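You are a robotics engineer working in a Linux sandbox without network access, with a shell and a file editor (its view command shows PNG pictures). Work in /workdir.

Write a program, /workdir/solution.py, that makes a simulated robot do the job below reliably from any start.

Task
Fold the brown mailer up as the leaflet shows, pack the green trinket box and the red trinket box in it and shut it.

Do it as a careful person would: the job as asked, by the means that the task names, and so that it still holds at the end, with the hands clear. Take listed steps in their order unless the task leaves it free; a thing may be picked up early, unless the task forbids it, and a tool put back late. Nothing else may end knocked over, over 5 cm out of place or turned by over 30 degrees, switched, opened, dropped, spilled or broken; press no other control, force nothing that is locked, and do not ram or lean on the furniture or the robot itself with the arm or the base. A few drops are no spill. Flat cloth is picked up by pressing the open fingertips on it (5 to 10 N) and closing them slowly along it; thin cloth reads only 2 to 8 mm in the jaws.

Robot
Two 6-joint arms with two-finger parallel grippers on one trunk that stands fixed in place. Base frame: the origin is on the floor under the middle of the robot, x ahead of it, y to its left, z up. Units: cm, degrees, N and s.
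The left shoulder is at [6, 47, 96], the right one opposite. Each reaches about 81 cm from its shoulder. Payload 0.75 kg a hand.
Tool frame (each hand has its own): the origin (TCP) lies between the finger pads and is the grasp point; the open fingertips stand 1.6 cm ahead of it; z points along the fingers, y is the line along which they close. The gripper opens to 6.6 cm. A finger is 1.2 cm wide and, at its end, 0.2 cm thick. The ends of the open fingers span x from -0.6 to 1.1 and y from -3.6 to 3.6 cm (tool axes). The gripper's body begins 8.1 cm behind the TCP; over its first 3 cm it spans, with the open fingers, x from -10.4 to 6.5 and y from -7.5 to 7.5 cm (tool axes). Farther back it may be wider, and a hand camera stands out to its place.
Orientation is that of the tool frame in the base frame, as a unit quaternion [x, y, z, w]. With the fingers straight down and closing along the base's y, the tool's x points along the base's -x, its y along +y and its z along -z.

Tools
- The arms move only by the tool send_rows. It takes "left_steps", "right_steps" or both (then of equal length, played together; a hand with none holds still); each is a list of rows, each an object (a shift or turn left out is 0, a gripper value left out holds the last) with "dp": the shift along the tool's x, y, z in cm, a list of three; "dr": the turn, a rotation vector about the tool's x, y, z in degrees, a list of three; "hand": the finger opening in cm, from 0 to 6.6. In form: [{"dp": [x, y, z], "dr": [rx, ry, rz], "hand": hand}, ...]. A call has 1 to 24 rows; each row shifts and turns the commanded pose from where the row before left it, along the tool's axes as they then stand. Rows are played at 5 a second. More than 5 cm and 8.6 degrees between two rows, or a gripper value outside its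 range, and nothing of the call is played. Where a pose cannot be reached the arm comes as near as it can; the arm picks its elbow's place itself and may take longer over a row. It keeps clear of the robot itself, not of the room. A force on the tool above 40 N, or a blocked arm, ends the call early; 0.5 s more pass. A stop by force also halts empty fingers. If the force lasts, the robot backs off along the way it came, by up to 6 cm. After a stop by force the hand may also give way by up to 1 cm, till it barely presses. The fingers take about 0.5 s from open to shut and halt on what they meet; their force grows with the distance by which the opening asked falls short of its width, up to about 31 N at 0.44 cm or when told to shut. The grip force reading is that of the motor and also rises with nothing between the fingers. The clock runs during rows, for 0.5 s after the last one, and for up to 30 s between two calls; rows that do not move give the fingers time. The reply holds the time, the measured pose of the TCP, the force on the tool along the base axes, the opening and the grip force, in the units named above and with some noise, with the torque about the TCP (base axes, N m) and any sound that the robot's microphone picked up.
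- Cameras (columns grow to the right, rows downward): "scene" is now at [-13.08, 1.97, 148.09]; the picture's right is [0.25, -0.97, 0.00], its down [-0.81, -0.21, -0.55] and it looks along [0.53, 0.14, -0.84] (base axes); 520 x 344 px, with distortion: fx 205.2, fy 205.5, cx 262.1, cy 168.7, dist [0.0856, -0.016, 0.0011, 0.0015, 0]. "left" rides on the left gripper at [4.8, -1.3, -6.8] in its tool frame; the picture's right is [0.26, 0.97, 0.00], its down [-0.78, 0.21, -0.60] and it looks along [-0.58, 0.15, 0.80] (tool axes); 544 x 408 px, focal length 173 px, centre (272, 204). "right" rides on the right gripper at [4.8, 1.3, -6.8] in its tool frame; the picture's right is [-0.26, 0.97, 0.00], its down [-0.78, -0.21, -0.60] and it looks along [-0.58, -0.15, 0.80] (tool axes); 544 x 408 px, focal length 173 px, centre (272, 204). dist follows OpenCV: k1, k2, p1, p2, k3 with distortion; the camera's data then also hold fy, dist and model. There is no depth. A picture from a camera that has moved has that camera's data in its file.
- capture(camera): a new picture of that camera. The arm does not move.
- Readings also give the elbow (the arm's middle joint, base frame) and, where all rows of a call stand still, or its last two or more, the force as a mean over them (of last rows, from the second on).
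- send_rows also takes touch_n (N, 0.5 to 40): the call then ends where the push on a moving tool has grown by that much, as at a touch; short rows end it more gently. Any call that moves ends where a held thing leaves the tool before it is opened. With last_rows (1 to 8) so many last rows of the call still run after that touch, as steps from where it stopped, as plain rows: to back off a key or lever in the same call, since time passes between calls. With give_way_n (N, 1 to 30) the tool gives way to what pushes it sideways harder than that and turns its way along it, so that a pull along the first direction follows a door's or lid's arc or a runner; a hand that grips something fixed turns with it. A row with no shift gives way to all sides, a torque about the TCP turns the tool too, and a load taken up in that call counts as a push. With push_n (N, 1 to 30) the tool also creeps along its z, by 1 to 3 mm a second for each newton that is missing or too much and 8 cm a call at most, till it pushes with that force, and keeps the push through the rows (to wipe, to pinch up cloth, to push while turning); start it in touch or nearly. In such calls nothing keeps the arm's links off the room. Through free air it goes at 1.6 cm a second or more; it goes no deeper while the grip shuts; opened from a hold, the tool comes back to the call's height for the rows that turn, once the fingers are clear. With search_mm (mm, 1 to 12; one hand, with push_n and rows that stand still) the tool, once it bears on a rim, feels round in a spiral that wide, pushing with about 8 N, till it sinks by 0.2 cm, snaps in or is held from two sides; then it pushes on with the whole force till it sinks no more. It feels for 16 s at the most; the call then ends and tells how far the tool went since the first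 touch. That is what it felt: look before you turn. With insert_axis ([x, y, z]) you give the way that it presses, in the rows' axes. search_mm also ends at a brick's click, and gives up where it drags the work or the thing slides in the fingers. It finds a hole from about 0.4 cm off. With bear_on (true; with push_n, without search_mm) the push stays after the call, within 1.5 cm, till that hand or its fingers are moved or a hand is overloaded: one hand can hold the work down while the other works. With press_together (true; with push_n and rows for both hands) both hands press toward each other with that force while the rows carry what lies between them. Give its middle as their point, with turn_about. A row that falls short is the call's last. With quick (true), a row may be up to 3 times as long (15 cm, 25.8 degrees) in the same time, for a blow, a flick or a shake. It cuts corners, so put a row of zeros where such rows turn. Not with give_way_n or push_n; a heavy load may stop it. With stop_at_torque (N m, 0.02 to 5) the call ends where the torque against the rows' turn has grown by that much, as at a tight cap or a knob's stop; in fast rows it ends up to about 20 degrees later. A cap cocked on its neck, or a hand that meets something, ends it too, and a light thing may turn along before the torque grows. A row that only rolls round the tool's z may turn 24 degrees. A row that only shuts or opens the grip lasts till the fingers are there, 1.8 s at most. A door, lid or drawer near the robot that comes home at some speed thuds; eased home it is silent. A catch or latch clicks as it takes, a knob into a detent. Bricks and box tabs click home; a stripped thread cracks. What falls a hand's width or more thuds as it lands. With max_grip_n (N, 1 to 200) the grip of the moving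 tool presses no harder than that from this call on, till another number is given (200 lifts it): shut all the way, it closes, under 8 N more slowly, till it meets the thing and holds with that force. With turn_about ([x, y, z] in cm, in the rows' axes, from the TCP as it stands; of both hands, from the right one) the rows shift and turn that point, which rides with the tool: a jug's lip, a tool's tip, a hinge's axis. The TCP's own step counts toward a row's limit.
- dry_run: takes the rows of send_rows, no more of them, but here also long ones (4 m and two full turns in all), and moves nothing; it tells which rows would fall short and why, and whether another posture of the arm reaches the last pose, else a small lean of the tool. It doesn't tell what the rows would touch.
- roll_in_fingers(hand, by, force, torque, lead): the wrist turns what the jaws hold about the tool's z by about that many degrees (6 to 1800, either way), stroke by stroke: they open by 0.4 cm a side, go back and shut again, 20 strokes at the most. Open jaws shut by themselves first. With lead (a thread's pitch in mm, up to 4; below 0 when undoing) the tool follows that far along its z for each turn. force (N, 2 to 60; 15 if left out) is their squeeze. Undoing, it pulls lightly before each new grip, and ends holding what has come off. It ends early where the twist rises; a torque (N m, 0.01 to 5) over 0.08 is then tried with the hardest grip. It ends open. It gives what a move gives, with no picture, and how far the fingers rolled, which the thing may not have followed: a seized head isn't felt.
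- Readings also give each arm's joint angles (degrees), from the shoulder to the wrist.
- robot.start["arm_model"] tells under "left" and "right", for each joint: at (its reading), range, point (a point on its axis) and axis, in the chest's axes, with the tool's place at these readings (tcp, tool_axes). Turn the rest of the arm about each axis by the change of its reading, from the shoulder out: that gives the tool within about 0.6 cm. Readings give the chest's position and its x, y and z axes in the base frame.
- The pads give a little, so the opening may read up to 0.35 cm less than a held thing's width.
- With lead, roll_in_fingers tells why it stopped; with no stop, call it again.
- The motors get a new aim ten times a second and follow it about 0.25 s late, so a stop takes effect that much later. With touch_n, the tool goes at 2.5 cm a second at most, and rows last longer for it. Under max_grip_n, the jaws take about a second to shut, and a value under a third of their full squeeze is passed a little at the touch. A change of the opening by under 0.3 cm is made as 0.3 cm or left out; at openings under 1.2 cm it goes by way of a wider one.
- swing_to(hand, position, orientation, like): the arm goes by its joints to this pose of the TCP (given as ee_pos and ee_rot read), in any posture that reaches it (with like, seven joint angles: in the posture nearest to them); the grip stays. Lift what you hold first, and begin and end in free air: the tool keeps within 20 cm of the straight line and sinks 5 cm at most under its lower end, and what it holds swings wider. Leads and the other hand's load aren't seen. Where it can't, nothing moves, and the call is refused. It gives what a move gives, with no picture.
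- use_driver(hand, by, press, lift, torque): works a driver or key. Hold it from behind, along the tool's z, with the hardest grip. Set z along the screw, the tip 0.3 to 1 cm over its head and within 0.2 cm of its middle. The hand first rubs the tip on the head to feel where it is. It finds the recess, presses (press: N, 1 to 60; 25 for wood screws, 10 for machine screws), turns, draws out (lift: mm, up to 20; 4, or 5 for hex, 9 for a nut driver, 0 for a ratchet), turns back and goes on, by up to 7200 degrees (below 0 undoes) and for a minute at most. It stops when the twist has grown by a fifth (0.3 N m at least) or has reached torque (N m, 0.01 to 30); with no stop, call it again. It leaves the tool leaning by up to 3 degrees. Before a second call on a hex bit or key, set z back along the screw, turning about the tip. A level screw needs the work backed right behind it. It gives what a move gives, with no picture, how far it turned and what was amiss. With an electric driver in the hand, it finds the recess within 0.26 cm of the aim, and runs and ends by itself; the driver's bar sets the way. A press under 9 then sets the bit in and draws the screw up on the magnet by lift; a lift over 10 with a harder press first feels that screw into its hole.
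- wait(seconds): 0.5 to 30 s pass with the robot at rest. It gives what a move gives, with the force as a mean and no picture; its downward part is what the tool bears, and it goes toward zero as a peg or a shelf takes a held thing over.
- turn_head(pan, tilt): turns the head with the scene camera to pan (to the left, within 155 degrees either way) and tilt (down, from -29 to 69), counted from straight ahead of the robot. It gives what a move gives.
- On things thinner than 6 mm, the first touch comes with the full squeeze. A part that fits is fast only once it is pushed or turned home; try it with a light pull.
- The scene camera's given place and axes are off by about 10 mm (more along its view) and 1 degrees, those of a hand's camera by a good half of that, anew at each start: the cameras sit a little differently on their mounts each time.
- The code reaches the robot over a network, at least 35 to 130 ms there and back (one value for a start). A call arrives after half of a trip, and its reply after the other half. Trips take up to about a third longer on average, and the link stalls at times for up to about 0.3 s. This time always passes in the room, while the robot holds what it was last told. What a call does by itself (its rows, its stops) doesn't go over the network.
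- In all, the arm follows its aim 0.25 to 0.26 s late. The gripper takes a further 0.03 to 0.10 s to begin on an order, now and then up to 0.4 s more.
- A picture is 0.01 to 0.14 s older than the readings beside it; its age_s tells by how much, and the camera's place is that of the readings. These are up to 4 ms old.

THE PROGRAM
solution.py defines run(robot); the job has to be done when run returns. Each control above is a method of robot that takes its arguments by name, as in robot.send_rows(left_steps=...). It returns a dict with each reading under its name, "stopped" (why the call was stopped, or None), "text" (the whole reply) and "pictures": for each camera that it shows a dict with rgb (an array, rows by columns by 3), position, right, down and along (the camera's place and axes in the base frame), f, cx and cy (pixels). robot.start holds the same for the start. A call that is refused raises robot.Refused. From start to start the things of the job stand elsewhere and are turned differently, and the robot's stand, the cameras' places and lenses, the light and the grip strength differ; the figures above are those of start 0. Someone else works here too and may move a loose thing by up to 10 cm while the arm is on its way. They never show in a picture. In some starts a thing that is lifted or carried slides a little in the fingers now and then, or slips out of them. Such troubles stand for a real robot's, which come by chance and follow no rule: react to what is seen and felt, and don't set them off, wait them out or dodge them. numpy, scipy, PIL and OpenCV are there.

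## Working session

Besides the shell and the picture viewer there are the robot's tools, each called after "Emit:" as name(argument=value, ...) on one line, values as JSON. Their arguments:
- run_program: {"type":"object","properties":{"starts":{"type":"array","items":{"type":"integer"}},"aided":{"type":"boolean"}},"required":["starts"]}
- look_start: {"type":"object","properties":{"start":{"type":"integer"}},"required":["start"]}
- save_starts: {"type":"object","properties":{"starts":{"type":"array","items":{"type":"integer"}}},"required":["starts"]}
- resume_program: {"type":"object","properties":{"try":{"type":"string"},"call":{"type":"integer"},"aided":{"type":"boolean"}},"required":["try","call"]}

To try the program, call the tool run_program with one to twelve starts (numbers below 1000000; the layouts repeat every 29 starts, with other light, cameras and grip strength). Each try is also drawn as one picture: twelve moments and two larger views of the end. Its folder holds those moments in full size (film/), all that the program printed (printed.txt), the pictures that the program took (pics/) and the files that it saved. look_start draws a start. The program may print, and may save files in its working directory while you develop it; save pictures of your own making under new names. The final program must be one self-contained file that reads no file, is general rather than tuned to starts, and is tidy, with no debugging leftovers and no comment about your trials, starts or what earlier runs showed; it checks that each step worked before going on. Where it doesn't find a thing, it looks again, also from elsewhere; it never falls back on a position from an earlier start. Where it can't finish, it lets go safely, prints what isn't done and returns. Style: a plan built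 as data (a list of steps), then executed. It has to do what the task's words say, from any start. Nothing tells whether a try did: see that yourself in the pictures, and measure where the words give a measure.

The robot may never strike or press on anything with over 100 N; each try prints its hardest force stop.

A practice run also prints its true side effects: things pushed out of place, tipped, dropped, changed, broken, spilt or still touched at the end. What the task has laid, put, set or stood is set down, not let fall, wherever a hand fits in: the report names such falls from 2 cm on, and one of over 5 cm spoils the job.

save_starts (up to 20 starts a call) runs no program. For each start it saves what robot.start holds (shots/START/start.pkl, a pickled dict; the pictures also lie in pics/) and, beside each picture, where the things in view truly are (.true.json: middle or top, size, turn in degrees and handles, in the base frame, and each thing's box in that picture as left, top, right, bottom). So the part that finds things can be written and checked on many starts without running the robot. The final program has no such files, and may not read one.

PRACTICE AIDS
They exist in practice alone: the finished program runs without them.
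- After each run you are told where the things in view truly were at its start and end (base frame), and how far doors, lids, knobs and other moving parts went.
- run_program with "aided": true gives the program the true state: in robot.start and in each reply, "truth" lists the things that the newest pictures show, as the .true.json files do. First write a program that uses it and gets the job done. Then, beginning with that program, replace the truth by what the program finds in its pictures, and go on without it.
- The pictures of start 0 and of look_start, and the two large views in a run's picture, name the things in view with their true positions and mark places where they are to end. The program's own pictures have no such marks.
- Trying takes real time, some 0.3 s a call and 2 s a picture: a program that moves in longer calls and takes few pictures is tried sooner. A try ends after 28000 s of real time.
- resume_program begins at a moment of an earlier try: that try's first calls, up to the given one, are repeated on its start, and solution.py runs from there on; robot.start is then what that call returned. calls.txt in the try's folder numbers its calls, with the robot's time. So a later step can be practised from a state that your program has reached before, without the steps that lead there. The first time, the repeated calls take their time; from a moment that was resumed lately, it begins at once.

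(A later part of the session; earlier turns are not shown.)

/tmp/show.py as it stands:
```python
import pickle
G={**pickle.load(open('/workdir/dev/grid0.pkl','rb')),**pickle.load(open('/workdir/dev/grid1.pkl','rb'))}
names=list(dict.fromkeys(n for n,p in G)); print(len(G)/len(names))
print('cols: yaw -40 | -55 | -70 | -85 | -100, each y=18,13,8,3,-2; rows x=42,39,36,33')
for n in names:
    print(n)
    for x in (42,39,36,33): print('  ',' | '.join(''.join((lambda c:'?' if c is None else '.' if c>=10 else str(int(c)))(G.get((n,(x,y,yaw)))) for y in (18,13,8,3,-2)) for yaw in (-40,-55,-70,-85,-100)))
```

```bash
cd /workdir; ls dev; wc -l dev/*.py; cat build.sh; python3 /tmp/show.py
```

```text
arm.py
base.py
cal.pkl
common.py
dbg.py
e1.py
e10.py
e11.py
e12.py
e13.py
e14.py
e15.py
e16.py
e2.py
e3.py
e4.py
e5.py
e6.py
e7.py
e8.py
e9.py
fitfinger.py
fold.py
grid0.pkl
grid1.pkl
kin.py
lay.pkl
lib.py
lid.py
lift.py
model.py
mont.py
mounts.pkl
nip.py
outline.py
pack.py
plan.py
push.py
rec.py
scene.py
setup.py
t1.py
t2.py
t3.py
t4.py
t5.py
t6.py
t7.py
t8.py
t9.py
util.py
vision.py
wall.py
   197 dev/arm.py
    28 dev/base.py
    14 dev/common.py
    67 dev/dbg.py
    23 dev/e1.py
    37 dev/e10.py
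    29 dev/e11.py
    17 dev/e12.py
     9 dev/e13.py
     7 dev/e14.py
     3 dev/e15.py
     7 dev/e16.py
    16 dev/e2.py
    28 dev/e3.py
    29 dev/e4.py
     7 dev/e5.py
    30 dev/e6.py
    33 dev/e7.py
    29 dev/e8.py
    36 dev/e9.py
    79 dev/fitfinger.py
    76 dev/fold.py
    25 dev/kin.py
     4 dev/lib.py
   105 dev/lid.py
    62 dev/lift.py
    78 dev/model.py
    15 dev/mont.py
    81 dev/nip.py
    46 dev/outline.py
    29 dev/pack.py
   131 dev/plan.py
    76 dev/push.py
    34 dev/rec.py
    78 dev/scene.py
    41 dev/setup.py
    15 dev/t1.py
    22 dev/t2.py
    24 dev/t3.py
    13 dev/t4.py
    10 dev/t5.py
     7 dev/t6.py
    11 dev/t7.py
    18 dev/t8.py
    31 dev/t9.py
    40 dev/util.py
    99 dev/vision.py
    81 dev/wall.py
  1977 total
#!/bin/bash
# usage: build.sh main.py [statefile]
cd /workdir/dev; cat base.py kin.py model.py vision.py arm.py plan.py scene.py fold.py nip.py push.py wall.py lift.py pack.py lid.py rec.py dbg.py setup.py common.py $EXTRA > ../solution.py
if [ -n "$2" ]; then n=$(basename $2 .txt); echo "RESUME = (${n##*_}, $(cat ../$2))" >> ../solution.py; echo "resume at call ${n##*_}"; fi
cat $1 >> ../solution.py; python3 -m py_compile ../solution.py
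73.0
cols: yaw -40 | -55 | -70 | -85 | -100, each y=18,13,8,3,-2; rows x=42,39,36,33
Fpry
   ????? | .4233 | 64332 | 43322 | ?????
   ??223 | .3223 | 53322 | 33322 | ?????
   .2223 | 63333 | 83333 | ..... | ?????
   43333 | 43334 | ..... | ..... | ?????
Fsw
   ????? | ..341 | ..332 | .3211 | ?????
   ??335 | ...55 | .3555 | .4434 | ?????
   ..22. | .4..9 | .5566 | ..... | ?????
   .45.. | .5666 | ..... | ..... | ?????
lbepry
   ????? | ..432 | ..322 | 53322 | ?????
   ??432 | ..322 | 73322 | 53222 | ?????
   ..322 | .4322 | 73222 | 43222 | ?????
   .4322 | .4322 | 43222 | 33222 | ?????
lbesw
   ????? | ..322 | ..222 | 43222 | ?????
   ??422 | ..322 | 73222 | 42222 | ?????
   ..332 | .4222 | 62222 | 32222 | ?????
   .4332 | .3222 | 32222 | 22222 | ?????
B
   ????? | 00000 | 00000 | 0002. | ?????
   ??000 | 00000 | 00000 | 0000. | ?????
   ..... | ..... | ..... | 00000 | ?????
   ..... | ..... | ..... | ..... | ?????
rbe
   ????? | ..... | ..... | ..... | ?????
   ??... | ..... | ..... | ....3 | ?????
   ..... | ..... | ....3 | ...32 | ?????
   ..... | ..... | ...32 | ..322 | ?????
rfe
   ????? | 54544 | 33333 | 33333 | ?????
   ??333 | 43544 | 33353 | 33333 | ?????
   65333 | 45564 | 336.5 | 34444 | ?????
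   64444 | 6.... | 46..7 | 34447 | ?????
lfe
   ????? | .4444 | 44444 | 55444 | ?????
   ??554 | 65555 | 44444 | 45544 | ?????
   .9995 | 55656 | 44444 | 55554 | ?????
   ..... | ..... | ..... | 55544 | ?????
ripry
   ????? | ..200 | .2000 | .0000 | ?????
   ??.10 | ..000 | .0000 | 10000 | ?????
   ..200 | .1000 | 20000 | 00000 | ?????
   ..000 | 40000 | 00000 | 00000 | ?????
risw
   ????? | ..531 | .4331 | .3211 | ?????
   ??522 | .5311 | .4422 | .2111 | ?????
   .6332 | .5432 | 74322 | .2111 | ?????
   .5331 | 74321 | 44222 | 42111 | ?????
rroll
   ????? | ..... | ..... | ..... | ?????
   ??... | ..... | ..... | ..... | ?????
   ..... | ..... | ..... | ..... | ?????
   ..... | ..... | ..... | ..... | ?????
lipry
   ????? | 21000 | 10000 | 00000 | ?????
   ??... | 10000 | 10000 | 00000 | ?????
   ..... | 32222 | 10000 | 00000 | ?????
   ..... | ..... | 10000 | 00000 | ?????
lisw
   ????? | 42222 | 52110 | ..110 | ?????
   ??... | 65433 | 54322 | ..111 | ?????
   ..... | ..... | 54433 | ..211 | ?????
   ..... | ..... | 65443 | ..442 | ?????
lroll
   ????? | 32111 | .2111 | ...11 | ?????
   ??... | 32111 | .2111 | ..511 | ?????
   ..... | ..... | .2111 | ...11 | ?????
   ..... | ..... | .3222 | ...11 | ?????
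```

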